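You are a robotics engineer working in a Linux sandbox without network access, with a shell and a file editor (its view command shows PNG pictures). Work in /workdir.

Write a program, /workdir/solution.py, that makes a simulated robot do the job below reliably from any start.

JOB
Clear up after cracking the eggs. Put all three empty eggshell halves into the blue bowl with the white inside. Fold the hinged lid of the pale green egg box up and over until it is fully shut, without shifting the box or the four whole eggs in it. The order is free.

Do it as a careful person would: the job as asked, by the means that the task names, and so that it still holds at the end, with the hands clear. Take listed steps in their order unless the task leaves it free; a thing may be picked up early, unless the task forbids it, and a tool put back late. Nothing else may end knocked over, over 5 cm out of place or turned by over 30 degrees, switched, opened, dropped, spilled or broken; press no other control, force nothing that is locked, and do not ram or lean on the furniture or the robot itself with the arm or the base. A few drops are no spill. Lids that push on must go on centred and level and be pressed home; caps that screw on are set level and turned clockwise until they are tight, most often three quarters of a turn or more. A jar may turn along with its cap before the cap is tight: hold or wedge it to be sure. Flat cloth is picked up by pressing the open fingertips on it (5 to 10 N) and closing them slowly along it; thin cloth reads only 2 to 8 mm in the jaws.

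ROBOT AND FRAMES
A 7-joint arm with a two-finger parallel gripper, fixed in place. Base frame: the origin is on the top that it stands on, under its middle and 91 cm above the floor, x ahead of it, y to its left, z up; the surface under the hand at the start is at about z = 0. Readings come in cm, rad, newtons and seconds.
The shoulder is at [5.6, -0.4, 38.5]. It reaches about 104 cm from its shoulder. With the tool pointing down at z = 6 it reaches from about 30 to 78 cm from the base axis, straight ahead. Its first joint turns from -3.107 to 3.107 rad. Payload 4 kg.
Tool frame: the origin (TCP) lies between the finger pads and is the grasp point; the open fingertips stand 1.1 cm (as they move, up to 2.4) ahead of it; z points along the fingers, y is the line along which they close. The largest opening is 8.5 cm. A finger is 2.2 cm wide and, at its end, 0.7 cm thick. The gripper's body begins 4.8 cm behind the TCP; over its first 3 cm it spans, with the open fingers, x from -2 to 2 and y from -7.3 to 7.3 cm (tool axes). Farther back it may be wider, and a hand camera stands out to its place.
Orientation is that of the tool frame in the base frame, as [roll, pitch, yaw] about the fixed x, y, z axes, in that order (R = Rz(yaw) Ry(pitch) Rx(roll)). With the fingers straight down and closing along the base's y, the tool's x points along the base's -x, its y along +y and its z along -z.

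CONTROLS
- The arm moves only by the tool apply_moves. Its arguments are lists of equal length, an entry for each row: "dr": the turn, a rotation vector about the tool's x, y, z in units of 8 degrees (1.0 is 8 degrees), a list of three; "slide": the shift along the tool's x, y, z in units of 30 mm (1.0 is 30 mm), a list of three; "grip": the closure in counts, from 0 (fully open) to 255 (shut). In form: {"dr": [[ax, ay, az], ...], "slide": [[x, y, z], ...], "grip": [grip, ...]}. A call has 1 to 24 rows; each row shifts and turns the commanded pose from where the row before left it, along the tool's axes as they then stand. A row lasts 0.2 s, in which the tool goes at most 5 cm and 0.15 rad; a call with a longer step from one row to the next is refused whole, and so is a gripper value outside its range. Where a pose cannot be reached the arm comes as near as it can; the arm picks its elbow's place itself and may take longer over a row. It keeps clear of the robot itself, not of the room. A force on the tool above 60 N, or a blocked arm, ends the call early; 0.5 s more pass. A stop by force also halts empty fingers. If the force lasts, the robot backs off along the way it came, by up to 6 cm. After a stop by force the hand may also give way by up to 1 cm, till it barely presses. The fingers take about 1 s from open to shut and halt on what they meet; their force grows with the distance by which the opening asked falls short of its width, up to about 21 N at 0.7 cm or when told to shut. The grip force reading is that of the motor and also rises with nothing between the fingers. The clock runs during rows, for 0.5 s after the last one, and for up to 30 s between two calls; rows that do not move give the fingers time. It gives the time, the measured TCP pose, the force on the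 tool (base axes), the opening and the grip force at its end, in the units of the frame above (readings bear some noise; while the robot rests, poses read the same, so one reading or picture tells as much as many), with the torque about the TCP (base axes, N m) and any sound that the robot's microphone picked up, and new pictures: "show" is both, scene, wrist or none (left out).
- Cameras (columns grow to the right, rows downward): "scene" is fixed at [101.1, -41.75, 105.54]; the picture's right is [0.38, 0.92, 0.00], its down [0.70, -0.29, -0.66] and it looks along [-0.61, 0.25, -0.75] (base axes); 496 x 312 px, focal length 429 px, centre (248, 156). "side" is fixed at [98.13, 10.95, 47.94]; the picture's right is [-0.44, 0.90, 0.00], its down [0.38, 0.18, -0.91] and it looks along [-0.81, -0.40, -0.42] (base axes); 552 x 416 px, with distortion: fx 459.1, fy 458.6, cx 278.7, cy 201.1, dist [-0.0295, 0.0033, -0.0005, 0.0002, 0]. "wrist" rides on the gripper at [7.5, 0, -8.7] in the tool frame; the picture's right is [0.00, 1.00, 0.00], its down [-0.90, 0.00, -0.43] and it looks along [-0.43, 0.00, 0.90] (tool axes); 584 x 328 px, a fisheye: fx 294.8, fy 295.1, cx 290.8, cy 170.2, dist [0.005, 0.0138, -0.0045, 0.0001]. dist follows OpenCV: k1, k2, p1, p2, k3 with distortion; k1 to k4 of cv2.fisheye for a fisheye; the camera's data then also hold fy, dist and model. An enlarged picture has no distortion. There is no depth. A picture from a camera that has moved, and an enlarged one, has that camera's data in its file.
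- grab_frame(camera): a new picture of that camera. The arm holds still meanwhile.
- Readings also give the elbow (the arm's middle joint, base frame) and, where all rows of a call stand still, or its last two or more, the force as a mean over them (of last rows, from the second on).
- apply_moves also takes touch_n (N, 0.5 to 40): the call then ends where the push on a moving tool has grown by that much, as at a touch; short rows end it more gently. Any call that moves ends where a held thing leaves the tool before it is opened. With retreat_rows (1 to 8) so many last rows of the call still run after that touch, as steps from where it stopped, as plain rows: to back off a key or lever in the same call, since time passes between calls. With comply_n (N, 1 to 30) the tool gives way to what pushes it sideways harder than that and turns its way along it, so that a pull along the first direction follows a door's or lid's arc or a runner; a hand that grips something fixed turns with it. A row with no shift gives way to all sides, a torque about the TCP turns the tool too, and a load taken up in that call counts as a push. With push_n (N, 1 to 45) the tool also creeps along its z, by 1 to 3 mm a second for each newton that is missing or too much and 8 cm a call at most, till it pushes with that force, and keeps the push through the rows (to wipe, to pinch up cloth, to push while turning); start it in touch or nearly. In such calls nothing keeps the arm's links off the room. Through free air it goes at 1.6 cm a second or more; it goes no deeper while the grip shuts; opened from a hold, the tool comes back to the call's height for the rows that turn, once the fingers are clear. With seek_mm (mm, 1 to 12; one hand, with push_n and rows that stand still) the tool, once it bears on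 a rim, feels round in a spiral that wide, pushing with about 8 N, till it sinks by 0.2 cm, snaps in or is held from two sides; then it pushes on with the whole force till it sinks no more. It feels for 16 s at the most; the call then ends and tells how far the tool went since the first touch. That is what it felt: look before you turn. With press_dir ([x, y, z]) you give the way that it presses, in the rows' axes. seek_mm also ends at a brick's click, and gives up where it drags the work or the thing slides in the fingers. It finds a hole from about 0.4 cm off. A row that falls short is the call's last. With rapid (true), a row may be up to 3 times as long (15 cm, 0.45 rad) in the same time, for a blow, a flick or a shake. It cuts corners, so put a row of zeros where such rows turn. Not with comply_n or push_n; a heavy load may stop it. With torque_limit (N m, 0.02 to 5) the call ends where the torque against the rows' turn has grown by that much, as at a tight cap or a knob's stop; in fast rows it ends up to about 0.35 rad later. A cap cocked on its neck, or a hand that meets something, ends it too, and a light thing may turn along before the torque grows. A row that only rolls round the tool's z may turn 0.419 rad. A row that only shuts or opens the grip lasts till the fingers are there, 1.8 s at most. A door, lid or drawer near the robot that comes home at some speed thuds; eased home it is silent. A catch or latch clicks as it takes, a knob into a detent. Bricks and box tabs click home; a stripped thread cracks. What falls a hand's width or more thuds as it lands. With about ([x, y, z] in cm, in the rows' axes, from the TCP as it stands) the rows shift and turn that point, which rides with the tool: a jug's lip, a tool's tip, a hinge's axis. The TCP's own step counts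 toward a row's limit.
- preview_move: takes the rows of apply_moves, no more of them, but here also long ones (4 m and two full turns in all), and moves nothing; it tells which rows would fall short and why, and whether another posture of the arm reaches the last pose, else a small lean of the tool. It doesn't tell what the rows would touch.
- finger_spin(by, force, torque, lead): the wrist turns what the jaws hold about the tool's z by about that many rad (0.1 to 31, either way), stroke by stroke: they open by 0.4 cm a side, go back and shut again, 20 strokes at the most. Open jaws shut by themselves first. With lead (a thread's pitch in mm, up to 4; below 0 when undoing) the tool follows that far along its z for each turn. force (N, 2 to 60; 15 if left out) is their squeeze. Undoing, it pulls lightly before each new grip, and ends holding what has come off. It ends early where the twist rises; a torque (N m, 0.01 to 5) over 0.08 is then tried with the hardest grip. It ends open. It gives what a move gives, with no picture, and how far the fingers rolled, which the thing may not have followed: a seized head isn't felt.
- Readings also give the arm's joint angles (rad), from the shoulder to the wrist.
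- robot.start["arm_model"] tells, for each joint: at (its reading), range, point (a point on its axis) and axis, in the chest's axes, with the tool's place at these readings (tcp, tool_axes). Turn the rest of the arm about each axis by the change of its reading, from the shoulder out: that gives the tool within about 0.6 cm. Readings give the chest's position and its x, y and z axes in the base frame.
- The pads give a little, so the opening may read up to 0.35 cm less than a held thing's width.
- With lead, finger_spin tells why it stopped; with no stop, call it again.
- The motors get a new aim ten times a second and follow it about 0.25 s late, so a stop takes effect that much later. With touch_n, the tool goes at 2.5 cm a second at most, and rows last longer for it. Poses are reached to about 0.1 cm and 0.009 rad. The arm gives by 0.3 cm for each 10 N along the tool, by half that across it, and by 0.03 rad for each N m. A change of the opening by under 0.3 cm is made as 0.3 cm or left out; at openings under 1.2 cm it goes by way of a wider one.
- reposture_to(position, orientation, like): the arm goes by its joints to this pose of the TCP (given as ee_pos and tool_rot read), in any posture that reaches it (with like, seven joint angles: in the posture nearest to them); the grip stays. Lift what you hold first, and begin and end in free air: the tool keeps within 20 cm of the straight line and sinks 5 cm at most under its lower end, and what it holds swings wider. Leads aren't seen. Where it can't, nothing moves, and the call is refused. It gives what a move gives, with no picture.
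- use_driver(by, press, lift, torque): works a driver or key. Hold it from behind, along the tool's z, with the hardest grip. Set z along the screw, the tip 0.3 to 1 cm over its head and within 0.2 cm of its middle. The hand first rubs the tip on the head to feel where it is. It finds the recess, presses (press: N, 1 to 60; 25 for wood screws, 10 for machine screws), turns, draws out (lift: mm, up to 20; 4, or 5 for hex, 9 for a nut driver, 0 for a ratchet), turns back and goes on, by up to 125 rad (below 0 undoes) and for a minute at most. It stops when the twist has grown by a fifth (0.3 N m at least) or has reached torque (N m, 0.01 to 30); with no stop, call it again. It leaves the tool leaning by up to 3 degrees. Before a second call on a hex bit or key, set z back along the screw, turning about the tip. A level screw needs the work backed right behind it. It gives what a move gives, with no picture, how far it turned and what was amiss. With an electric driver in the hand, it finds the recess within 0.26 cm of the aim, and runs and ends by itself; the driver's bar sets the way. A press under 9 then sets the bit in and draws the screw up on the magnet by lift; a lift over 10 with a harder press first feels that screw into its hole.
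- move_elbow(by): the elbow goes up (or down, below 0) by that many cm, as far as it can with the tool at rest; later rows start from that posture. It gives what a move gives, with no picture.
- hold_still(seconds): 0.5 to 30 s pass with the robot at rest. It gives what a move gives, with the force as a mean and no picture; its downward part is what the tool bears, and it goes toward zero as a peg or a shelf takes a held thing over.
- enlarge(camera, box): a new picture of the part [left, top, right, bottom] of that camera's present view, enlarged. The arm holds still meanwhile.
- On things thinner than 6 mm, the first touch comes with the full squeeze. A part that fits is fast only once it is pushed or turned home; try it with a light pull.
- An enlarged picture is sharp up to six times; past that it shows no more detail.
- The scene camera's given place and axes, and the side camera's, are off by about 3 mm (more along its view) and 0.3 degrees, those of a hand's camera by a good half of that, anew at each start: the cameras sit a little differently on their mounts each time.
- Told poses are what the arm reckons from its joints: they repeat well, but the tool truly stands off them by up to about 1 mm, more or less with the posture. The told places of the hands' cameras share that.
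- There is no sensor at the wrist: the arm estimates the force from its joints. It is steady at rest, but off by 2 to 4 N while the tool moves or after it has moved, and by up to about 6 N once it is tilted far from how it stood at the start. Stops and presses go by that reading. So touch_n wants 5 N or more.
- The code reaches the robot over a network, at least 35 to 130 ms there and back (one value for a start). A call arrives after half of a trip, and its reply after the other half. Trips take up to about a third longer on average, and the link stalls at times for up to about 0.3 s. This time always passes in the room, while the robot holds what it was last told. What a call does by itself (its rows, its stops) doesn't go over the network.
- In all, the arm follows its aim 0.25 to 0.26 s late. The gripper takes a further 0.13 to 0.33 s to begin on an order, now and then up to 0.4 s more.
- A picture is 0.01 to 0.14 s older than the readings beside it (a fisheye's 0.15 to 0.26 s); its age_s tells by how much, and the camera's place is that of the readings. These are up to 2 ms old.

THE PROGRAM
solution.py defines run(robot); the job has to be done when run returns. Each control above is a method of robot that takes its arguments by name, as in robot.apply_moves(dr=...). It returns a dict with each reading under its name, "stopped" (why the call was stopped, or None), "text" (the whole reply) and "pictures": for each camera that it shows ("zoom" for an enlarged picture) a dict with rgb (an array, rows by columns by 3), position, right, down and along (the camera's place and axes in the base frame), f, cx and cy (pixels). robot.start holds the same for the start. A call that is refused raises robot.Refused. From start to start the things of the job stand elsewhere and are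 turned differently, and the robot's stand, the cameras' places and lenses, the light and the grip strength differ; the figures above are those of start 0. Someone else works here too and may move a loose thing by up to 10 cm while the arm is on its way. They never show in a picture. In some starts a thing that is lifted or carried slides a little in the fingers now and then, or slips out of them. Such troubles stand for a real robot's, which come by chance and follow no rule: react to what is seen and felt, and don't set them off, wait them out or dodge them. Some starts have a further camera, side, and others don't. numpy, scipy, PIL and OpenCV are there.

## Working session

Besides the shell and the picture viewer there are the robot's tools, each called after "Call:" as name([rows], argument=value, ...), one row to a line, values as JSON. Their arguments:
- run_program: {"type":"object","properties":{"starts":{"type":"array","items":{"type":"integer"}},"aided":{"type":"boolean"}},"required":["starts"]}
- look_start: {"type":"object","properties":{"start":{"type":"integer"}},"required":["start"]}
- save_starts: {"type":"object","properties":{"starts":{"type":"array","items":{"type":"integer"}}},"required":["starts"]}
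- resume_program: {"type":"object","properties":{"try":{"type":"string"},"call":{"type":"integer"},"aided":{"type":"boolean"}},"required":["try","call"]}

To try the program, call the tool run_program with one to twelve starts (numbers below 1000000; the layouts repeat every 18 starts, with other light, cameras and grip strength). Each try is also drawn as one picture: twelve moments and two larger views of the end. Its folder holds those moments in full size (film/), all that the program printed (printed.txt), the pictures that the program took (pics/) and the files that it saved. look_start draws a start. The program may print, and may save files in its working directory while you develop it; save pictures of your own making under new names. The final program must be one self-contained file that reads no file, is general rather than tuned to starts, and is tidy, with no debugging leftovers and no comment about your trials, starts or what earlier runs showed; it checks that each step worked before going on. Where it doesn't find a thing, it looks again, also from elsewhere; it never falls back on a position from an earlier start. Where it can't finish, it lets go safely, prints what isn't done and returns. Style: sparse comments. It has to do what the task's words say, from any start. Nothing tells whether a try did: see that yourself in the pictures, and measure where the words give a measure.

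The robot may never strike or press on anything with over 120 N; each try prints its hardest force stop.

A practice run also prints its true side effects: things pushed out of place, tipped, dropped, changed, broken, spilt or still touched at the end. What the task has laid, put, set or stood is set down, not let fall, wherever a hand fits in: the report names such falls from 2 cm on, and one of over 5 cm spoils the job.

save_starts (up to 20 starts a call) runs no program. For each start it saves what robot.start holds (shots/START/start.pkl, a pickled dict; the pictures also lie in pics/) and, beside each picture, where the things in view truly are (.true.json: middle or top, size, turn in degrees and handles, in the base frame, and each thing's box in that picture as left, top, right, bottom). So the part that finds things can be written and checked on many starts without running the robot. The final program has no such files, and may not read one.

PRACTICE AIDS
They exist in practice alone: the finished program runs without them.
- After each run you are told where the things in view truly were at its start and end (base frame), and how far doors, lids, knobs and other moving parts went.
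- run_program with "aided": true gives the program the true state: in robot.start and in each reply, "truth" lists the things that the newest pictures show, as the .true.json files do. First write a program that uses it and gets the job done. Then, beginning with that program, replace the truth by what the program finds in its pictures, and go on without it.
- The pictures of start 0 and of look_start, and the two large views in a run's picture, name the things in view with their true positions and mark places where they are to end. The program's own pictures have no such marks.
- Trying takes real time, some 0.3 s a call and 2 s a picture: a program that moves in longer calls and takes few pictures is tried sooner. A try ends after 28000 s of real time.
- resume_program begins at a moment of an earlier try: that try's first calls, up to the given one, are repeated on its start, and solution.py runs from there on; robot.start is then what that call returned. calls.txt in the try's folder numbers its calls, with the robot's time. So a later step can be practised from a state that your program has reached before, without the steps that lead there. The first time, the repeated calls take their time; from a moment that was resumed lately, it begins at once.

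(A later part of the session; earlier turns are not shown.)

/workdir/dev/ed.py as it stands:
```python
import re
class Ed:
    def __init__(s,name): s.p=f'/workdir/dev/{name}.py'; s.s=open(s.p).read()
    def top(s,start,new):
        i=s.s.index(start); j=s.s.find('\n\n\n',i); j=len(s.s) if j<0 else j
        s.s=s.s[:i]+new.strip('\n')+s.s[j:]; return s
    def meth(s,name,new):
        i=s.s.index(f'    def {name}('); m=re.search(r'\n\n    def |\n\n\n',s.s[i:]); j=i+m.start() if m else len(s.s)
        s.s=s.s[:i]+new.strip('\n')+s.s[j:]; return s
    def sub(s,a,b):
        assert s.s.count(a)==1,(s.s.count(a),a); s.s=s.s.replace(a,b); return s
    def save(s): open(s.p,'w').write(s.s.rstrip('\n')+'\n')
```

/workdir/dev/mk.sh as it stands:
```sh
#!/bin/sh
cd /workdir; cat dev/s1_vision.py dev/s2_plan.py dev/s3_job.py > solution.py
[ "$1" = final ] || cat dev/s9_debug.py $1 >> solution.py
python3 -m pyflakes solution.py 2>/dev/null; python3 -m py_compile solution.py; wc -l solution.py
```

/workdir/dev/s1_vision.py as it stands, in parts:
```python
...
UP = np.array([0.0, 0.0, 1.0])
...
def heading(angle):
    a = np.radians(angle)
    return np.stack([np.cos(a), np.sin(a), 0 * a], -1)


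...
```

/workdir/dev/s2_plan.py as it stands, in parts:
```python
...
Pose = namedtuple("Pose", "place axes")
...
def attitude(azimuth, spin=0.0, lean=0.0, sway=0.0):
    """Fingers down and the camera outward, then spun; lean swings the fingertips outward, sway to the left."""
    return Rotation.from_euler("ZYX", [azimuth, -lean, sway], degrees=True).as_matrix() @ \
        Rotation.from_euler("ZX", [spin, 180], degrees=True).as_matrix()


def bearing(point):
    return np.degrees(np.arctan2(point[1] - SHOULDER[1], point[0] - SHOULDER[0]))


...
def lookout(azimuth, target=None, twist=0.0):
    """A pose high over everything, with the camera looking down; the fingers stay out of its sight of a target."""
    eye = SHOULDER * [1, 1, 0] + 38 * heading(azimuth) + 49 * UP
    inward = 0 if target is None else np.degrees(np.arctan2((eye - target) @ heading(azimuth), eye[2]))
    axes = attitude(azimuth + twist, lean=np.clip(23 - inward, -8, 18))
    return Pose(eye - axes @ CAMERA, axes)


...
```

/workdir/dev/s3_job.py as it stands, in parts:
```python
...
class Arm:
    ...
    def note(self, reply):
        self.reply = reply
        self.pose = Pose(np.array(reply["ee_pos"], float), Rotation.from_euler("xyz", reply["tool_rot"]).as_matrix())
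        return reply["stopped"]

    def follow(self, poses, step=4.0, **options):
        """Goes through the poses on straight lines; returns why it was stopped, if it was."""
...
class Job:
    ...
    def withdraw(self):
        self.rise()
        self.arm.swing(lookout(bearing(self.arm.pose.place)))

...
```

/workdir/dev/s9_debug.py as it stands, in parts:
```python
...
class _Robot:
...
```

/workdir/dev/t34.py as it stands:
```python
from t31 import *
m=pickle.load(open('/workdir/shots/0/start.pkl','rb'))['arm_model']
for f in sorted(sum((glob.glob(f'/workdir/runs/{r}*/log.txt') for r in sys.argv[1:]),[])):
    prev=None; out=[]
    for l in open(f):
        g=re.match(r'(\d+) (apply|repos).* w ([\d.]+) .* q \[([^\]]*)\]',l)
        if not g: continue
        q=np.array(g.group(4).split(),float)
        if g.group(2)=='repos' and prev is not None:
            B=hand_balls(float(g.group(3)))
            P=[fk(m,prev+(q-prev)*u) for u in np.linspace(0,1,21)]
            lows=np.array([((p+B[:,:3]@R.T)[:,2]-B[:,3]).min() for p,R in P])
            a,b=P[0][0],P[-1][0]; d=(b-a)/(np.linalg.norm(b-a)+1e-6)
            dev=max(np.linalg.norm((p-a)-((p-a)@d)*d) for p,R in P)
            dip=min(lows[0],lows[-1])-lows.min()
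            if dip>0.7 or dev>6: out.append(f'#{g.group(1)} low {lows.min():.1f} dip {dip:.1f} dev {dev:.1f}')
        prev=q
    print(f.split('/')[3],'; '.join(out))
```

```bash
cd /workdir && grep -l REFUSED runs/*/log.txt; for r in 036_start7201 036_start28; do echo $r; grep -vE "PIC$|^  T " runs/$r/log.txt | grep -B5 -A8 REFUSED | cut -c1-200; done; cd dev; python3 t34.py 036; for r in ../runs/036*; do grep -E "^[123] (apply|repos)" $r/log.txt | cut -c1-150; done
```

```text
runs/010_start5/log.txt
runs/036_start28/log.txt
runs/036_start7201/log.txt
036_start7201
    ~ egg bowl [ 22.  -32.    3.4] 0
    ~ egg shell [ 20.9 -16.3   1.3] 0
    ~ egg shell [23.  -8.4  1.4] 0
    ~ egg box lid [ 39.8 -29.    4.1] 150.0
    ~ waffle iron lid [55.  16.5 19.5] 122.0
REFUSED reposture_to it found no way there; nothing moved
2 apply 22  t 7.3 [37.34, -12.02, 44.41] F [0.7, 0.4, 0.3] w 8.53 0.0 q [ 1.08 -0.45  0.94  1.95  0.55  1.23 -0.62] |  
3 repos 0  t 11.7 [37.37, -12.04, 38.42] F [2.2, 0.3, 0.1] w 8.53 0.1 q [-0.35 -0.12  0.02  2.1   0.    0.85  0.01] |  
    ~ egg box [ 51.  -29.    1.7] 0
4 apply 1  t 12.5 [37.36, -12.03, 38.41] F [2.0, 0.3, 0.1] w 8.53 0.1 q [-0.35 -0.12  0.02  2.1   0.    0.85  0.01] |  
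5 repos 0  t 15.3 [37.09, 13.18, 38.4] F [1.2, -1.5, -0.9] w 8.53 0.1 q [ 0.42 -0.09 -0.08  2.08  0.15  0.88 -0.48] |  
11 repos 0  t 20.2 [39.72, 0.03, 38.42] F [1.4, 3.1, -0.9] w 8.53 0.1 q [-0.09 -0.1   0.02  2.08 -0.16  0.88  0.49] |  
17 repos 0  t 25.0 [38.58, -8.76, 38.39] F [-0.3, 1.6, 0.5] w 8.53 0.2 q [-0.22 -0.1  -0.06  2.08  0.15  0.88 -0.48] |  
23 repos 0  t 29.8 [32.58, -20.72, 38.41] F [2.9, 1.2, -1.1] w 8.53 0.2 q [-0.76 -0.1   0.02  2.08 -0.15  0.88  0.48] |  
036_start28
    ~ egg shell [44.4 -5.4  3.7] 0
    ~ egg bowl [ 22.  -32.    3.4] 0
    ~ egg shell [16.   0.8  1.3] 0
    ~ egg shell [ 24.2 -17.7   1.4] 0
    ~ egg box lid [ 39.8 -29.    4.1] 150.0
REFUSED reposture_to it found no way there; nothing moved
2 apply 13  t 6.1 [8.07, -33.48, 44.37] F [-0.8, 0.9, -0.1] w 8.52 0.1 q [-1.51 -0.16  0.01  1.93 -0.    1.06  0.01] |  
3 repos 0  t 7.5 [8.05, -33.44, 38.35] F [0.5, 0.1, -0.2] w 8.52 0.0 q [-1.5  -0.12  0.02  2.09 -0.    0.85  0.01] |  
4 apply 1  t 8.2 [8.05, -33.46, 38.4] F [0.5, 0.0, -0.2] w 8.52 0.1 q [-1.5  -0.12  0.02  2.09 -0.    0.86  0.01] |  
5 repos 0  t 10.4 [-7.74, -30.81, 38.37] F [-0.4, 0.2, -0.6] w 8.52 0.1 q [-1.98 -0.1   0.12  2.08 -0.15  0.88  0.48] |  
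11 repos 0  t 15.4 [5.4, -33.69, 38.45] F [-1.2, 0.1, -1.3] w 8.52 0.0 q [-1.57 -0.1  -0.09  2.08  0.15  0.88 -0.48] |  
17 repos 0  t 20.4 [14.2, -32.76, 38.44] F [-0.6, 1.2, 0.4] w 8.52 0.0 q [-1.41 -0.1   0.03  2.08 -0.15  0.88  0.49] |  
23 repos 0  t 25.4 [26.31, -26.91, 38.42] F [-1.8, -0.3, -1.3] w 8.52 0.0 q [-0.88 -0.1  -0.05  2.08  0.15  0.88 -0.47] |  
    ~ egg box [ 51.  -29.    1.7] 0
036_start1020 #2 low 36.0 dip 6.8 dev 6.9; #113 low 37.0 dip 0.0 dev 7.3; #115 low 20.5 dip 0.1 dev 24.3; #125 low 29.2 dip 0.0 dev 22.0; #175 low 37.0 dip 0.0 dev 13.1
036_start28 #113 low 37.3 dip 0.0 dev 7.5; #115 low 20.7 dip 0.1 dev 22.6; #125 low 28.9 dip 0.0 dev 21.1; #175 low 37.3 dip 0.0 dev 12.9; #257 low 18.9 dip 1.7 dev 5.5
036_start45001 #2 low 42.1 dip 0.7 dev 0.2; #115 low 20.6 dip 0.1 dev 22.2; #125 low 29.3 dip 0.0 dev 20.8; #175 low 37.0 dip 0.0 dev 11.7
036_start45013 #2 low 35.2 dip 7.8 dev 7.9; #115 low 19.7 dip 0.8 dev 22.3; #125 low 29.2 dip 0.0 dev 19.6; #175 low 37.0 dip 0.0 dev 10.5
036_start7013 #2 low 35.3 dip 7.7 dev 8.0; #113 low 37.3 dip 0.0 dev 6.7; #115 low 20.3 dip 0.1 dev 24.2; #126 low 29.4 dip 0.0 dev 21.5; #176 low 37.0 dip 0.0 dev 12.2; #329 low 19.7 dip 0.9 dev 3.3
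036_start7201 #115 low 20.5 dip 0.1 dev 22.3; #125 low 29.4 dip 0.0 dev 20.8; #175 low 36.9 dip 0.0 dev 11.7
1 apply 8  t 2.2 [42.44, -2.15, 44.42] F [1.4, -0.2, 0.9] w 8.53 0.1 q [-1.5   0.44 -1.93  1.85  0.6   1.21  2.58] |  
2 repos 0  t 10.3 [39.5, -2.01, 44.4] F [1.0, 0.5, -0.9] w 8.53 0.1 q [-0.09 -0.16 -0.01  1.93 -0.01  1.06  0.02] |  
3 repos 0  t 11.7 [39.49, -2.01, 38.34] F [0.7, 1.3, 3.5] w 8.53 0.1 q [-0.09 -0.12 -0.01  2.09 -0.01  0.85  0.02] |  
1 apply 8  t 2.2 [8.35, -36.47, 44.39] F [0.4, -0.5, -0.2] w 8.52 0.0 q [-1.41 -0.1   0.09  1.88  0.01  1.04 -1.65] |  
2 apply 13  t 6.1 [8.07, -33.48, 44.37] F [-0.8, 0.9, -0.1] w 8.52 0.1 q [-1.51 -0.16  0.01  1.93 -0.    1.06  0.01] |  
3 repos 0  t 7.5 [8.05, -33.44, 38.35] F [0.5, 0.1, -0.2] w 8.52 0.0 q [-1.5  -0.12  0.02  2.09 -0.    0.85  0.01] |  
1 apply 9  t 2.7 [41.86, -7.03, 44.4] F [1.7, 0.8, -2.2] w 8.53 0.1 q [ 0.47 -0.13  0.58  1.89  0.11  1.04 -3.06] |  
2 repos 0  t 12.3 [38.89, -6.43, 44.43] F [1.5, 1.2, -0.5] w 8.53 0.0 q [-0.17 -0.17  0.02  1.93  0.    1.06 -0.  ] |  
3 repos 0  t 13.7 [38.93, -6.49, 38.36] F [0.6, 1.1, -1.6] w 8.53 0.0 q [-0.17 -0.12  0.02  2.1   0.    0.84  0.  ] |  
1 apply 8  t 2.2 [42.53, -1.16, 44.37] F [-0.2, -0.3, 1.0] w 8.53 0.0 q [-1.37  0.55 -1.98  1.85  0.72  1.29  2.41] |  
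2 repos 0  t 9.9 [39.58, -1.1, 44.39] F [-1.1, 1.3, -0.8] w 8.53 0.2 q [-0.05 -0.16 -0.01  1.93 -0.01  1.06  0.01] |  
3 repos 0  t 11.3 [39.52, -1.05, 38.36] F [-0.4, 0.7, 2.5] w 8.53 0.2 q [-0.05 -0.12 -0.01  2.09 -0.01  0.85  0.01] |  
1 apply 7  t 3.1 [42.53, -1.5, 44.35] F [0.8, -2.1, 0.5] w 8.52 0.0 q [ 1.5   0.46  2.14  1.9  -0.59  1.26 -2.39] |  
2 repos 0  t 10.9 [39.47, -1.39, 44.43] F [0.4, -1.6, 0.3] w 8.52 0.1 q [-0.03 -0.17  0.01  1.93  0.01  1.06  0.  ] |  
3 repos 0  t 12.3 [39.51, -1.38, 38.41] F [0.6, -1.5, 0.2] w 8.52 0.1 q [-0.03 -0.12  0.01  2.1   0.    0.85  0.  ] |  
1 apply 9  t 2.4 [40.1, -13.03, 44.5] F [1.8, -0.5, -1.6] w 8.53 0.0 q [ 0.44 -0.15  0.7   1.89  0.14  1.05 -2.92] |  
2 apply 22  t 7.3 [37.34, -12.02, 44.41] F [0.7, 0.4, 0.3] w 8.53 0.0 q [ 1.08 -0.45  0.94  1.95  0.55  1.23 -0.62] |  
3 repos 0  t 11.7 [37.37, -12.04, 38.42] F [2.2, 0.3, 0.1] w 8.53 0.1 q [-0.35 -0.12  0.02  2.1   0.    0.85  0.01] |  
```

```bash
cd /workdir && for r in runs/036*; do echo $r; grep -vE "PIC$|^  T " $r/log.txt | awk '/plan_set_down/{f=1} /SCENE/{f=0} f' | grep -E "~ egg (shell|bowl)|apply (1[0-9]|1 |2[0-9])" | grep -vE "~ egg shell.* (2[01]|9|10)\.[0-9]\]" | sed -E 's/ q \[[^]]*\]//; s/ t [0-9.]+//; s/ F \[[^]]*\]//; s/ +/ /g' | cut -c1-70 | tr '\n' ';' | sed -E 's/egg shell/s/g; s/apply//g' | fold -w 230; echo; done
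```

```text
runs/036_start1020
191  18 6 [14.71, -19.81, 4.52] w 3.87 15.3 | ; ~ s [ 14.4 -19.7 2.6] 13;192  1 [14.7, -19.81, 4.51] w 4.47 0.1 | ; ~ s [ 14.2 -19.6 2.4] 4;193  1 [14.73, -19.93, 5.49] w 4.47 0.1 | ;194  1 [14.73, -19.92, 5.49] w 4.89 0.0 | ; ~ s
 [ 14.1 -19.6 2.3] 0;197  1 [19.48, -30.7, 38.43] w 8.53 0.1 | ;262  18 6 [14.44, -24.04, 4.65] w 3.95 16.7 | ; ~ s [ 14.5 -23.8 2.7] 12;263  1 [14.45, -24.03, 4.65] w 4.52 0.1 | ; ~ s [ 14.7 -23.8 2.2] 2;264  1 [14.42, -24.04, 5.
63] w 4.52 0.1 | ; ~ s [ 14.7 -23.8 2.1] 0;265  1 [14.43, -24.07, 5.62] w 4.91 0.0 | ;268  1 [17.2, -31.66, 38.44] w 8.53 0.1 | ;333  18 6 [18.04, -21.57, 4.66] w 3.95 16.6 | ; ~ s [ 18.1 -21.5 2.5] 5;334  1 [18.03, -21.54, 4.66] 
w 4.52 0.1 | ; ~ s [ 18. -21.4 2.3] 5;335  1 [18.08, -21.58, 5.64] w 4.55 0.0 | ;336  1 [18.08, -21.59, 5.63] w 4.97 0.1 | ;339  1 [22.26, -29.32, 38.44] w 8.53 0.0 | ;
runs/036_start28
191  18 6 [20.32, -30.6, 4.62] w 3.92 19.7 | ; ~ s [ 20.1 -30.6 2.4] 2;192  1 [20.31, -30.59, 4.63] w 4.52 0.0 | ; ~ s [ 20.1 -30.6 2.3] 0;193  1 [20.35, -30.63, 5.61] w 4.52 0.1 | ;194  1 [20.33, -30.6, 5.61] w 4.92 0.1 | ;197  1
 [20.26, -30.43, 38.41] w 8.52 0.0 | ;262  18 6 [24.4, -31.39, 4.66] w 4.0 19.4 | ; ~ s [ 23.9 -31.5 2.5] 31;263  1 [24.4, -31.38, 4.66] w 4.56 0.1 | ; ~ s [ 24.2 -31.5 2.2] 35;264  1 [24.39, -31.37, 5.76] w 4.56 0.0 | ;265  1 [24
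.4, -31.39, 5.76] w 4.96 0.0 | ;268  1 [22.98, -28.98, 38.37] w 8.52 0.0 | ;333  18 6 [21.92, -34.71, 4.64] w 4.0 19.0 | ; ~ s [ 21.8 -34.8 2.4] 4;334  1 [21.98, -34.72, 4.53] w 4.56 0.1 | ; ~ s [ 21.7 -34.6 2.3] 3;335  1 [22.05, 
-34.76, 5.54] w 4.56 0.0 | ;336  1 [22.05, -34.77, 5.54] w 4.96 0.2 | ;339  1 [19.98, -30.48, 38.42] w 8.52 0.0 | ;
runs/036_start45001
191  18 6 [21.66, -29.87, 4.66] w 3.95 16.6 | stopped in row 18: ; ~ s [ 21.6 -29.7 2.3] 1;192  1 [21.67, -29.88, 4.95] w 3.95 16.4 | ; ~ s [ 21.6 -29.7 2.6] 1;193  1 [21.67, -29.9, 4.95] w 4.55 0.1 | ; ~ s [ 21.7 -29.9 2.3] 0;194
  1 [21.66, -29.89, 5.96] w 4.55 0.1 | ;195  1 [21.67, -29.91, 5.97] w 4.95 0.1 | ;198  1 [21.55, -29.79, 38.37] w 8.53 0.2 | ;263  18 6 [20.35, -33.66, 4.59] w 3.95 15.9 | ; ~ s [ 20.4 -33.6 2.5] 6;264  1 [20.36, -33.66, 4.58] w 
4.53 0.0 | ; ~ s [ 21.7 -29.8 2.3] 1; ~ s [ 20.5 -33.6 2.1] 1;265  1 [20.34, -33.66, 5.57] w 4.53 0.0 | ;266  1 [20.37, -33.67, 5.61] w 4.92 0.2 | ;269  1 [19.11, -30.89, 38.44] w 8.53 0.0 | ;334  18 6 [24.48, -33.15, 4.53] w 4.0 
16.2 | ; ~ s [ 24. -32.9 2.4] 15;335  1 [24.47, -33.14, 4.53] w 4.55 0.0 | ; ~ s [ 24. -32.8 2.3] 8;336  1 [24.53, -33.18, 5.57] w 4.55 0.1 | ;337  1 [24.5, -33.2, 5.57] w 4.95 0.1 | ;340  1 [22.28, -29.34, 38.37] w 8.53 0.1 | ;
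runs/036_start45013
191  18 6 [16.23, -24.63, 4.62] w 3.97 20.1 | ; ~ s [ 16.3 -24.6 2.3] 1;192  1 [16.24, -24.62, 4.5] w 4.51 0.0 | ;193  1 [16.25, -24.62, 5.56] w 4.51 0.1 | ;194  1 [16.25, -24.61, 5.55] w 4.91 0.1 | ;197  1 [18.97, -30.98, 38.37] 
w 8.53 0.1 | ;262  18 6 [15.17, -28.67, 4.54] w 3.99 20.0 | ; ~ s [ 15.3 -28.4 2.5] 18;263  1 [15.23, -28.62, 4.56] w 4.56 0.0 | ; ~ s [ 15.4 -28.4 2.1] 0;264  1 [15.21, -28.62, 5.64] w 4.56 0.1 | ;265  1 [15.21, -28.62, 5.65] w 5
.08 0.0 | ;268  1 [16.28, -31.91, 38.42] w 8.53 0.0 | ;333  18 6 [19.45, -27.8, 4.71] w 3.99 20.1 | ; ~ s [ 19.4 -27.6 2.4] 9;334  1 [19.44, -27.79, 4.71] w 4.56 0.0 | ; ~ s [ 19.1 -27.5 2.2] 0;335  1 [19.46, -27.88, 5.69] w 4.56 
0.1 | ;336  1 [19.46, -27.88, 5.69] w 5.08 0.0 | ;339  1 [20.66, -30.2, 38.39] w 8.53 0.0 | ;
runs/036_start7013
192  18 6 [23.42, -19.34, 4.58] w 3.93 20.6 | ; ~ s [ 23.4 -19.5 2.4] 0;193  1 [23.42, -19.35, 4.56] w 4.49 0.0 | ; ~ s [ 23.5 -19.5 2.3] 0;194  1 [23.4, -19.34, 5.57] w 4.49 0.1 | ;195  1 [23.39, -19.33, 5.55] w 4.88 0.1 | ;198  
1 [28.44, -24.92, 38.41] w 8.48 0.1 | ; ~ s [ 24.5 -23.3 21. ] 1; ~ s [ 24.5 -23.2 21. ] 1;263  18 6 [24.39, -23.48, 4.53] w 4.0 20.8 | ; ~ s [ 23.5 -19.4 2.3] 0; ~ s [ 24.5 -23.3 2.5] 1;264  1 [24.38, -23.47, 4.53] w 4.56 0.0 | ;
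 ~ s [ 24.5 -23.1 2.2] 4;265  1 [24.37, -23.46, 5.54] w 4.56 0.0 | ;266  1 [24.39, -23.48, 5.53] w 5.04 0.0 | ;269  1 [26.75, -26.36, 38.35] w 8.52 0.0 | ;334  18 6 [27.84, -21.1, 4.57] w 3.96 19.9 | ; ~ s [ 24.1 -23.4 2.1] 0; ~ s
 [ 27. -21.2 2.5] 24;335  1 [27.8, -21.05, 4.58] w 4.52 0.1 | ; ~ s [ 24.2 -23.4 2.1] 0; ~ s [ 26.9 -21.1 2.3] 11;336  1 [27.83, -21.05, 5.6] w 4.52 0.1 | ;337  1 [27.87, -21.1, 5.61] w 4.91 0.1 | ;340  1 [30.1, -23.33, 38.38] w 8
.52 0.1 | ;
runs/036_start7201
191  18 6 [21.73, -30.11, 4.63] w 3.97 26.2 | stopped in row 18: ; ~ s [ 21.7 -30. 2.3] 0;192  1 [21.75, -29.99, 4.93] w 3.97 26.3 | ; ~ s [ 21.7 -29.8 2.6] 1;193  1 [21.73, -30.09, 4.94] w 4.51 0.2 | ; ~ s [ 21.8 -30.2 2.3] 2;194
  1 [21.71, -30.07, 5.94] w 4.51 0.0 | ;195  1 [21.71, -30.09, 5.94] w 4.91 0.0 | ;198  1 [21.66, -29.68, 38.41] w 8.53 0.0 | ;263  18 6 [20.18, -33.72, 4.52] w 3.97 26.1 | ; ~ s [ 21.8 -30.1 2.4] 3; ~ s [ 20.2 -33.6 2.3] 6;264  1
 [20.17, -33.74, 4.53] w 4.51 0.1 | ; ~ s [ 21.8 -30.1 2.3] 2; ~ s [ 20.3 -33.6 2.2] 7;265  1 [20.24, -33.69, 5.53] w 4.51 0.1 | ;266  1 [20.23, -33.69, 5.53] w 5.0 0.0 | ;269  1 [19.0, -30.92, 38.37] w 8.53 0.2 | ;334  18 6 [24.3
7, -33.37, 4.51] w 3.99 26.1 | ; ~ s [ 24. -33.1 2.5] 16;335  1 [24.37, -33.36, 4.52] w 4.56 0.0 | ; ~ s [ 21.8 -30. 2.4] 5; ~ s [ 20.4 -33.6 2.2] 4; ~ s [ 24. -33.1 2.3] 2;336  1 [24.36, -33.45, 5.57] w 4.56 0.0 | ;337  1 [24.36,
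 -33.44, 5.55] w 5.04 0.2 | ;340  1 [22.14, -29.42, 38.4] w 8.53 0.0 | ;
```

```bash
cd /workdir/dev && python3 - <<'E'
from ed import Ed
Ed('s3_job').meth('leave_start','''
    def leave_start(self):
        """Draws the wrist in before rising, as there may be a shelf overhead; a low elbow would make the first swing dip."""
        arm = self.arm
        place, axes = arm.pose
        azimuth, goal = bearing(place), lookout(bearing(place))
        spin = np.degrees(np.arctan2(axes[1, 0], axes[0, 0])) - azimuth
        with suppress(*self.troubles):
            arm.follow([Pose(place + min(4, goal.place[2] - place[2]) * UP, attitude(azimuth, spin, 28)),
                        Pose(goal.place + 3 * heading(azimuth) + 2 * UP, attitude(azimuth, spin, 18))])
            arm.note(arm.robot.move_elbow(by=20))
''').save()
E
cat > e10.py <<'E'


def run(robot):
    job = Job(_Robot(robot))
    job.leave_start()
    job.withdraw()
E
./mk.sh dev/e10.py
```

```text
986 solution.py
```

Call:
run_program(starts=[45013,7013,1020,1016,7201,35], aided=false)

```text
start 45013: the program ran to its end; ended at 13 s after 3 calls; force stops 0; side effects: none; picture: runs/037_start45013/film.png
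truly, at the start (base frame, cm): egg shell middle [41.4, -12.5, 3.7], turned 31.0 degrees; egg bowl middle [16.7, -26.9, 3.4], turned 70.0 degrees; egg shell middle [16.5, -11.1, 1.3], turned 18.0 degrees; egg shell middle [26.4, -5.8, 1.4], turned -172.0 degrees; egg box lid middle [34.8, -29.0, 4.1], turned to 150.0 degrees (shut 0.0, open 150.0); waffle iron lid middle [50.0, 16.5, 19.5], turned to 122.0 degrees (shut 0.0, open 122.0); dishcloth middle [44.8, 5.1, 2.8], its own corners [[52.8, 12.1, 2.5], [37.8, 12.8, 2.5], [37.4, 12.2, 3.1], [52.5, 11.9, 3.1]], 53% lying open; cutting board middle [46.5, -1.2, 1.1], turned 178.0 degrees; waffle iron cord middle [64.3, 2.4, 0.5]; waffle iron plug middle [71.5, -19.7, 6.2], turned 180.0 degrees; egg middle [48.5, -29.0, 3.2], turned -155.0 degrees; egg middle [43.5, -29.0, 3.1], turned -95.0 degrees; egg box middle [46.0, -29.0, 1.7], turned 90.0 degrees; egg middle [48.4, -34.1, 3.1], turned 85.0 degrees; egg middle [43.5, -34.1, 3.2], turned 144.0 degrees; paper towel middle [27.9, 18.3, 0.0], its own corners [[33.5, 33.2, 0.0], [18.7, 31.2, 0.0], [22.3, 3.5, 0.0], [37.2, 5.5, 0.0]], 100% lying open
truly, at the end (base frame, cm): egg shell middle [41.4, -12.5, 3.7], turned 31.0 degrees; egg bowl middle [16.7, -26.9, 3.4], turned 70.0 degrees; egg shell middle [16.5, -11.1, 1.3], turned 18.0 degrees; egg shell middle [26.4, -5.8, 1.4], turned -172.0 degrees; egg box lid middle [34.8, -29.0, 4.1], turned to 150.0 degrees (shut 0.0, open 150.0); waffle iron lid middle [50.0, 16.5, 19.5], turned to 122.0 degrees (shut 0.0, open 122.0); dishcloth middle [44.8, 5.1, 2.8], its own corners [[52.8, 12.1, 2.5], [37.8, 12.8, 2.5], [37.4, 12.2, 3.1], [52.5, 11.9, 3.1]], 53% lying open; cutting board middle [46.5, -1.2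, 1.1], turned 178.0 degrees; paper towel middle [27.9, 18.3, 0.0], its own corners [[33.5, 33.2, 0.0], [18.7, 31.2, 0.0], [22.3, 3.5, 0.0], [37.2, 5.5, 0.0]], 100% lying open
truly, parts that move: egg box lid turns from 0 (shut) to 150 (open) degrees: 150 at the start, 150 to 150 on the way, 150 at the end; waffle iron lid turns from 0 (shut) to 122 (open) degrees: 122 at the start, 122 to 122 on the way, 122 at the end

start 7013: the program ran to its end; ended at 12 s after 3 calls; force stops 0; side effects: none; picture: runs/037_start7013/film.png
truly, at the start (base frame, cm): egg shell middle [45.8, -7.7, 3.7], turned 129.0 degrees; egg bowl middle [25.1, -21.3, 3.4], turned 6.0 degrees; egg shell middle [32.2, -8.5, 1.3], turned -108.0 degrees; egg shell middle [20.4, 1.5, 1.4], turned 144.0 degrees; egg box lid middle [39.8, -24.0, 4.1], turned to 150.0 degrees (shut 0.0, open 150.0); waffle iron lid middle [55.0, 21.5, 19.5], turned to 122.0 degrees (shut 0.0, open 122.0); cutting board middle [51.5, 3.8, 1.1], turned 178.0 degrees; dishcloth middle [49.8, 10.1, 2.8], its own corners [[57.8, 17.1, 2.5], [42.8, 17.8, 2.5], [42.4, 17.2, 3.1], [57.5, 16.9, 3.1]], 53% lying open; egg middle [53.5, -24.0, 3.2], turned -155.0 degrees; egg middle [48.5, -24.0, 3.1], turned -95.0 degrees; waffle iron cord middle [69.3, 7.4, 0.5]; waffle iron plug middle [76.5, -14.7, 6.2], turned 180.0 degrees; egg box middle [51.0, -24.0, 1.7], turned 90.0 degrees; egg middle [53.4, -29.1, 3.1], turned 85.0 degrees; egg middle [48.5, -29.1, 3.2], turned 144.0 degrees
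truly, at the end (base frame, cm): egg shell middle [45.8, -7.7, 3.7], turned 129.0 degrees; egg bowl middle [25.1, -21.3, 3.4], turned 6.0 degrees; egg shell middle [32.2, -8.5, 1.3], turned -108.0 degrees; egg shell middle [20.4, 1.5, 1.4], turned 144.0 degrees; egg box lid middle [39.8, -24.0, 4.1], turned to 150.0 degrees (shut 0.0, open 150.0); waffle iron lid middle [55.0, 21.5, 19.5], turned to 122.0 degrees (shut 0.0, open 122.0); dishcloth middle [49.8, 10.1, 2.8], its own corners [[57.8, 17.1, 2.5], [42.8, 17.8, 2.5], [42.4, 17.2, 3.1], [57.5, 16.9, 3.1]], 53% lying open; cutting board middle [51.5, 3.8, 1.1], turned 178.0 degrees; egg middle [48.5, -24.0, 3.1], turned -95.0 degrees; egg middle [53.5, -24.0, 3.2], turned -155.0 degrees; egg box middle [51.0, -24.0, 1.7], turned 90.0 degrees
truly, parts that move: egg box lid turns from 0 (shut) to 150 (open) degrees: 150 at the start, 150 to 150 on the way, 150 at the end; waffle iron lid turns from 0 (shut) to 122 (open) degrees: 122 at the start, 122 to 122 on the way, 122 at the end

start 1020: the program ran to its end; ended at 14 s after 3 calls; force stops 0; side effects: none; picture: runs/037_start1020/film.png
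truly, at the start (base frame, cm): egg shell middle [46.6, -5.4, 3.7], turned 139.0 degrees; egg bowl middle [15.3, -21.5, 3.4], turned -11.0 degrees; egg shell middle [26.4, 5.1, 1.3], turned -100.0 degrees; egg shell middle [34.3, 4.1, 1.4], turned 76.0 degrees; egg box lid middle [39.8, -24.0, 4.1], turned to 150.0 degrees (shut 0.0, open 150.0); waffle iron lid middle [55.0, 21.5, 19.5], turned to 122.0 degrees (shut 0.0, open 122.0); cutting board middle [51.5, 3.8, 1.1], turned 178.0 degrees; dishcloth middle [49.8, 10.1, 2.8], its own corners [[57.8, 17.1, 2.5], [42.8, 17.8, 2.5], [42.4, 17.2, 3.1], [57.5, 16.9, 3.1]], 53% lying open; waffle iron plug middle [76.5, -14.7, 6.2], turned 180.0 degrees; egg middle [53.5, -24.0, 3.2], turned -155.0 degrees; egg middle [48.5, -24.0, 3.1], turned -95.0 degrees; waffle iron cord middle [69.3, 7.4, 0.5]; egg box middle [51.0, -24.0, 1.7], turned 90.0 degrees; egg middle [53.4, -29.1, 3.1], turned 85.0 degrees; egg middle [48.5, -29.1, 3.2], turned 144.0 degrees
truly, at the end (base frame, cm): egg shell middle [46.6, -5.4, 3.7], turned 139.0 degrees; egg bowl middle [15.3, -21.5, 3.4], turned -11.0 degrees; egg shell middle [26.4, 5.1, 1.3], turned -100.0 degrees; egg shell middle [34.3, 4.1, 1.4], turned 76.0 degrees; egg box lid middle [39.8, -24.0, 4.1], turned to 150.0 degrees (shut 0.0, open 150.0); waffle iron lid middle [55.0, 21.5, 19.5], turned to 122.0 degrees (shut 0.0, open 122.0); dishcloth middle [49.8, 10.1, 2.8], its own corners [[57.8, 17.1, 2.5], [42.8, 17.8, 2.5], [42.4, 17.2, 3.1], [57.5, 16.9, 3.1]], 53% lying open; cutting board middle [51.5, 3.8, 1.1], turned 178.0 degrees; egg middle [48.5, -24.0, 3.1], turned -95.0 degrees; egg middle [53.5, -24.0, 3.2], turned -155.0 degrees; egg box middle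 [51.0, -24.0, 1.7], turned 90.0 degrees
truly, parts that move: egg box lid turns from 0 (shut) to 150 (open) degrees: 150 at the start, 150 to 150 on the way, 150 at the end; waffle iron lid turns from 0 (shut) to 122 (open) degrees: 122 at the start, 122 to 122 on the way, 122 at the end

start 1016: the program ran to its end; ended at 13 s after 3 calls; force stops 0; side effects: none; picture: runs/037_start1016/film.png
truly, at the start (base frame, cm): egg shell middle [45.2, -2.6, 3.7], turned -117.0 degrees; egg bowl middle [22.9, -23.3, 3.4], turned 28.0 degrees; egg shell middle [24.5, 1.9, 1.3], turned -112.0 degrees; egg shell middle [19.9, -5.5, 1.4], turned -69.0 degrees; egg box lid middle [39.9, -24.0, 4.1], turned to 150.0 degrees (shut 0.0, open 150.0); waffle iron lid middle [55.0, 21.5, 19.5], turned to 122.0 degrees (shut 0.0, open 122.0); dishcloth middle [49.8, 10.1, 2.8], its own corners [[57.8, 17.1, 2.5], [42.8, 17.8, 2.5], [42.4, 17.2, 3.1], [57.5, 16.9, 3.1]], 53% lying open; cutting board middle [51.5, 3.8, 1.1], turned 178.0 degrees; egg middle [48.5, -24.0, 3.1], turned -95.0 degrees; egg middle [53.5, -24.0, 3.2], turned -155.0 degrees; egg box middle [51.0, -24.0, 1.7], turned 90.0 degrees; waffle iron cord middle [69.3, 7.5, 0.5]
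truly, at the end (base frame, cm): egg shell middle [45.2, -2.6, 3.7], turned -117.0 degrees; egg bowl middle [22.9, -23.3, 3.4], turned 28.0 degrees; egg shell middle [24.5, 1.9, 1.3], turned -112.0 degrees; egg shell middle [19.9, -5.5, 1.4], turned -69.0 degrees; egg box lid middle [39.9, -24.0, 4.1], turned to 150.0 degrees (shut 0.0, open 150.0); waffle iron lid middle [55.0, 21.5, 19.5], turned to 122.0 degrees (shut 0.0, open 122.0); dishcloth middle [49.8, 10.1, 2.8], its own corners [[57.8, 17.1, 2.5], [42.8, 17.8, 2.5], [42.4, 17.2, 3.1], [57.5, 16.9, 3.1]], 53% lying open; cutting board middle [51.5, 3.8, 1.1], turned 178.0 degrees; egg middle [48.5, -24.0, 3.1], turned -95.0 degrees
truly, parts that move: egg box lid turns from 0 (shut) to 150 (open) degrees: 150 at the start, 150 to 150 on the way, 150 at the end; waffle iron lid turns from 0 (shut) to 122 (open) degrees: 122 at the start, 122 to 122 on the way, 122 at the end

start 7201: the program ran to its end; ended at 12 s after 3 calls; force stops 0; side effects: none; picture: runs/037_start7201/film.png
truly, at the start (base frame, cm): egg shell middle [46.3, -9.3, 3.7], turned 160.0 degrees; egg bowl middle [22.0, -32.0, 3.4], turned 180.0 degrees; egg shell middle [20.9, -16.3, 1.3], turned -81.0 degrees; egg shell middle [23.0, -8.4, 1.4], turned -8.0 degrees; egg box lid middle [39.8, -29.0, 4.1], turned to 150.0 degrees (shut 0.0, open 150.0); egg middle [53.5, -29.0, 3.2], turned -155.0 degrees; egg middle [48.5, -29.0, 3.1], turned -95.0 degrees; egg box middle [51.0, -29.0, 1.7], turned 90.0 degrees; egg middle [53.4, -34.1, 3.1], turned 85.0 degrees; egg middle [48.5, -34.1, 3.2], turned 144.0 degrees; cutting board middle [51.5, -1.2, 1.1], turned 178.0 degrees; waffle iron plug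 middle [76.5, -19.7, 6.2], turned 180.0 degrees; dishcloth middle [49.8, 5.1, 2.8], its own corners [[57.8, 12.1, 2.5], [42.8, 12.8, 2.5], [42.4, 12.2, 3.1], [57.5, 11.9, 3.1]], 53% lying open; waffle iron lid middle [55.0, 16.5, 19.5], turned to 122.0 degrees (shut 0.0, open 122.0); dial middle [52.0, -47.0, 4.8], turned to 0.0 degrees (shut 0.0, open 355.0); waffle iron cord middle [69.3, 2.4, 0.5]
truly, at the end (base frame, cm): egg shell middle [46.3, -9.3, 3.7], turned 160.0 degrees; egg bowl middle [22.0, -32.0, 3.4], turned 180.0 degrees; egg shell middle [20.9, -16.3, 1.3], turned -81.0 degrees; egg shell middle [23.0, -8.4, 1.4], turned -8.0 degrees; egg box lid middle [39.8, -29.0, 4.1], turned to 150.0 degrees (shut 0.0, open 150.0); waffle iron lid middle [55.0, 16.5, 19.5], turned to 122.0 degrees (shut 0.0, open 122.0); egg middle [48.5, -29.0, 3.1], turned -95.0 degrees; cutting board middle [51.5, -1.2, 1.1], turned 178.0 degrees; dishcloth middle [49.8, 5.1, 2.8], its own corners [[57.8, 12.1, 2.5], [42.8, 12.8, 2.5], [42.4, 12.2, 3.1], [57.5, 11.9, 3.1]], 53% lying open; egg middle [53.5, -29.0, 3.2], turned -155.0 degrees; egg box middle [51.0, -29.0, 1.7], turned 90.0 degrees; egg middle [48.5, -34.1, 3.2], turned 144.0 degrees; cane syrup bottle flip lid middle [20.4, -47.0, 17.1], turned to -0.0 degrees (shut 0.0, open 150.0); egg middle [53.4, -34.1, 3.1], turned 85.0 degrees
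truly, parts that move: egg box lid turns from 0 (shut) to 150 (open) degrees: 150 at the start, 150 to 150 on the way, 150 at the end; waffle iron lid turns from 0 (shut) to 122 (open) degrees: 122 at the start, 122 to 122 on the way, 122 at the end; dial turns from 0 (shut) to 355 (open) degrees: 0 at the start, 0 to 0 on the way, 0 at the end; cane syrup bottle flip lid turns from 0 (shut) to 150 (open) degrees: -0 at the start, -0 to -0 on the way, -0 at the end

start 35: the program ran to its end; ended at 12 s after 3 calls; force stops 0; side effects: none; picture: runs/037_start35/film.png
truly, at the start (base frame, cm): egg shell middle [46.1, -2.2, 3.7], turned -125.0 degrees; egg bowl middle [16.6, -23.1, 3.4], turned -24.0 degrees; egg shell middle [36.5, -13.3, 1.3], turned 64.0 degrees; egg shell middle [32.7, -0.9, 1.4], turned 19.0 degrees; egg box lid middle [39.8, -24.0, 4.1], turned to 150.0 degrees (shut 0.0, open 150.0); waffle iron lid middle [55.0, 21.5, 19.5], turned to 122.0 degrees (shut 0.0, open 122.0); dishcloth middle [49.8, 10.1, 2.8], its own corners [[57.8, 17.1, 2.5], [42.8, 17.8, 2.5], [42.4, 17.2, 3.1], [57.5, 16.9, 3.1]], 53% lying open; cutting board middle [51.5, 3.8, 1.1], turned 178.0 degrees; waffle iron middle [55.0, 44.5, 4.7], turned 180.0 degrees; paper towel middle [32.9, 23.3, 0.0], its own corners [[38.5, 38.2, 0.0], [23.7, 36.2, 0.0], [27.3, 8.5, 0.0], [42.2, 10.5, 0.0]], 100% lying open; waffle iron cord middle [69.3, 7.4, 0.5]; batter ladle middle [20.3, 23.5, 3.0], turned -90.0 degrees
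truly, at the end (base frame, cm): egg shell middle [46.1, -2.2, 3.7], turned -125.0 degrees; egg bowl middle [16.6, -23.1, 3.4], turned -24.0 degrees; egg shell middle [36.5, -13.3, 1.3], turned 64.0 degrees; egg shell middle [32.7, -0.9, 1.4], turned 19.0 degrees; egg box lid middle [39.8, -24.0, 4.1], turned to 150.0 degrees (shut 0.0, open 150.0); waffle iron lid middle [55.0, 21.5, 19.5], turned to 122.0 degrees (shut 0.0, open 122.0); dishcloth middle [49.8, 10.1, 2.8], its own corners [[57.8, 17.1, 2.5], [42.8, 17.8, 2.5], [42.4, 17.2, 3.1], [57.5, 16.9, 3.1]], 53% lying open; paper towel middle [32.9, 23.3, 0.0], its own corners [[38.5, 38.2, 0.0], [23.7, 36.2, 0.0], [27.3, 8.5, 0.0], [42.2, 10.5, 0.0]], 100% lying open; batter ladle middle [20.3, 23.5, 3.0], turned -90.0 degrees; cutting board middle [51.5, 3.8, 1.1], turned 178.0 degrees
truly, parts that move: egg box lid turns from 0 (shut) to 150 (open) degrees: 150 at the start, 150 to 150 on the way, 150 at the end; waffle iron lid turns from 0 (shut) to 122 (open) degrees: 122 at the start, 122 to 122 on the way, 122 at the end
```

```bash
cd /workdir; ls; ls runs | tail -5; cat dev/t34.py; cat dev/mk.sh; grep -E "^[123] |REFUSED" runs/037*/log.txt | cut -c1-260
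```

```text
__pycache__
dev
pics
runs
shots
solution.py
start0
037_start1020
037_start35
037_start45013
037_start7013
037_start7201
from t31 import *
m=pickle.load(open('/workdir/shots/0/start.pkl','rb'))['arm_model']
for f in sorted(sum((glob.glob(f'/workdir/runs/{r}*/log.txt') for r in sys.argv[1:]),[])):
    prev=None; out=[]
    for l in open(f):
        g=re.match(r'(\d+) (apply|repos).* w ([\d.]+) .* q \[([^\]]*)\]',l)
        if not g: continue
        q=np.array(g.group(4).split(),float)
        if g.group(2)=='repos' and prev is not None:
            B=hand_balls(float(g.group(3)))
            P=[fk(m,prev+(q-prev)*u) for u in np.linspace(0,1,21)]
            lows=np.array([((p+B[:,:3]@R.T)[:,2]-B[:,3]).min() for p,R in P])
            a,b=P[0][0],P[-1][0]; d=(b-a)/(np.linalg.norm(b-a)+1e-6)
            dev=max(np.linalg.norm((p-a)-((p-a)@d)*d) for p,R in P)
            dip=min(lows[0],lows[-1])-lows.min()
            if dip>0.7 or dev>6: out.append(f'#{g.group(1)} low {lows.min():.1f} dip {dip:.1f} dev {dev:.1f}')
        prev=q
    print(f.split('/')[3],'; '.join(out))
#!/bin/sh
cd /workdir; cat dev/s1_vision.py dev/s2_plan.py dev/s3_job.py > solution.py
[ "$1" = final ] || cat dev/s9_debug.py $1 >> solution.py
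python3 -m pyflakes solution.py 2>/dev/null; python3 -m py_compile solution.py; wc -l solution.py
runs/037_start1016/log.txt:1 apply 6  t 1.8 [42.54, 0.65, 40.36] F [0.1, 0.1, -1.4] w 8.51 0.1 q [ 1.81 -0.64  1.11  2.01  0.82  1.26  2.22] |  
runs/037_start1016/log.txt:2 move_ 0  t 4.2 [42.56, 0.65, 40.37] F [0.3, 0.3, -0.9] w 8.51 0.0 q [ 1.09 -0.16  0.95  2.    0.2   0.92  2.92] |  ['out of reach, approached as far as the arm can: row 1']
runs/037_start1016/log.txt:3 repos 0  t 13.4 [39.57, 0.59, 38.43] F [0.2, 0.0, -2.5] w 8.51 0.0 q [ 0.04 -0.12  0.02  2.09  0.01  0.85 -0.01] |  
runs/037_start1020/log.txt:1 apply 7  t 2.0 [42.49, -2.14, 40.41] F [1.2, 0.0, 1.1] w 8.53 0.1 q [-1.47  0.44 -1.85  1.96  0.64  1.07  2.54] |  
runs/037_start1020/log.txt:2 move_ 0  t 3.9 [42.48, -2.17, 40.43] F [0.0, 1.1, 0.5] w 8.53 0.2 q [-1.84  0.13 -1.86  1.95  0.18  0.92  3.05] |  ['out of reach, approached as far as the arm can: row 1']
runs/037_start1020/log.txt:3 repos 0  t 13.4 [39.51, -2.04, 38.37] F [-0.3, 1.1, -0.4] w 8.53 0.1 q [-0.1  -0.12 -0.03  2.09 -0.01  0.85  0.02] |  
runs/037_start35/log.txt:1 apply 8  t 2.2 [39.58, 14.55, 40.42] F [-0.8, 1.7, 0.9] w 8.53 0.1 q [-0.49 -0.07 -0.82  1.96 -0.1   0.91  2.85] |  
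runs/037_start35/log.txt:2 move_ 0  t 3.0 [39.59, 14.55, 40.42] F [-0.5, 2.0, -0.1] w 8.53 0.0 q [-0.49 -0.07 -0.82  1.96 -0.09  0.92  2.85] |  ['out of reach, approached as far as the arm can: row 1']
runs/037_start35/log.txt:3 repos 0  t 12.0 [36.85, 13.34, 38.44] F [0.3, 2.1, 1.6] w 8.53 0.1 q [ 0.35 -0.11 -0.04  2.09 -0.01  0.85  0.01] |  
runs/037_start45013/log.txt:1 apply 8  t 2.1 [42.61, -1.13, 40.42] F [0.1, -0.7, 0.7] w 8.53 0.0 q [-1.34  0.56 -1.9   1.95  0.76  1.18  2.37] |  
runs/037_start45013/log.txt:2 move_ 0  t 4.3 [42.53, -1.17, 40.39] F [-0.8, 1.2, 1.8] w 8.53 0.2 q [-1.7   0.18 -1.81  1.95  0.26  0.93  2.94] |  ['out of reach, approached as far as the arm can: row 1']
runs/037_start45013/log.txt:3 repos 0  t 13.5 [39.51, -1.1, 38.37] F [-1.4, 1.2, 1.8] w 8.53 0.2 q [-0.07 -0.12 -0.03  2.1  -0.    0.84  0.01] |  
runs/037_start7013/log.txt:1 apply 7  t 3.2 [42.5, -1.55, 40.37] F [0.3, -1.9, 0.6] w 8.52 0.0 q [ 1.49  0.44  2.07  2.01 -0.6   1.12 -2.38] |  
runs/037_start7013/log.txt:2 move_ 0  t 4.1 [42.48, -1.54, 40.4] F [0.9, -1.8, 0.8] w 8.52 0.0 q [ 1.49  0.44  2.06  2.01 -0.6   1.12 -2.38] |  ['out of reach, approached as far as the arm can: row 1']
runs/037_start7013/log.txt:3 repos 0  t 11.8 [39.5, -1.41, 38.4] F [0.1, -0.6, -0.3] w 8.52 0.1 q [ 0.04 -0.12  0.07  2.09  0.02  0.85 -0.02] |  
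runs/037_start7201/log.txt:1 apply 8  t 2.3 [40.17, -12.96, 40.42] F [1.5, 0.8, -1.9] w 8.53 0.0 q [ 0.44 -0.12  0.73  2.    0.12  0.91 -2.9 ] |  
runs/037_start7201/log.txt:2 move_ 0  t 3.1 [40.17, -13.01, 40.42] F [1.7, -0.1, -1.8] w 8.53 0.1 q [ 0.44 -0.11  0.73  2.    0.12  0.91 -2.9 ] |  ['out of reach, approached as far as the arm can: row 1']
runs/037_start7201/log.txt:3 repos 0  t 12.2 [37.4, -11.9, 38.4] F [1.2, -0.4, -1.7] w 8.53 0.0 q [-0.35 -0.12  0.02  2.09  0.    0.85  0.  ] |  
```

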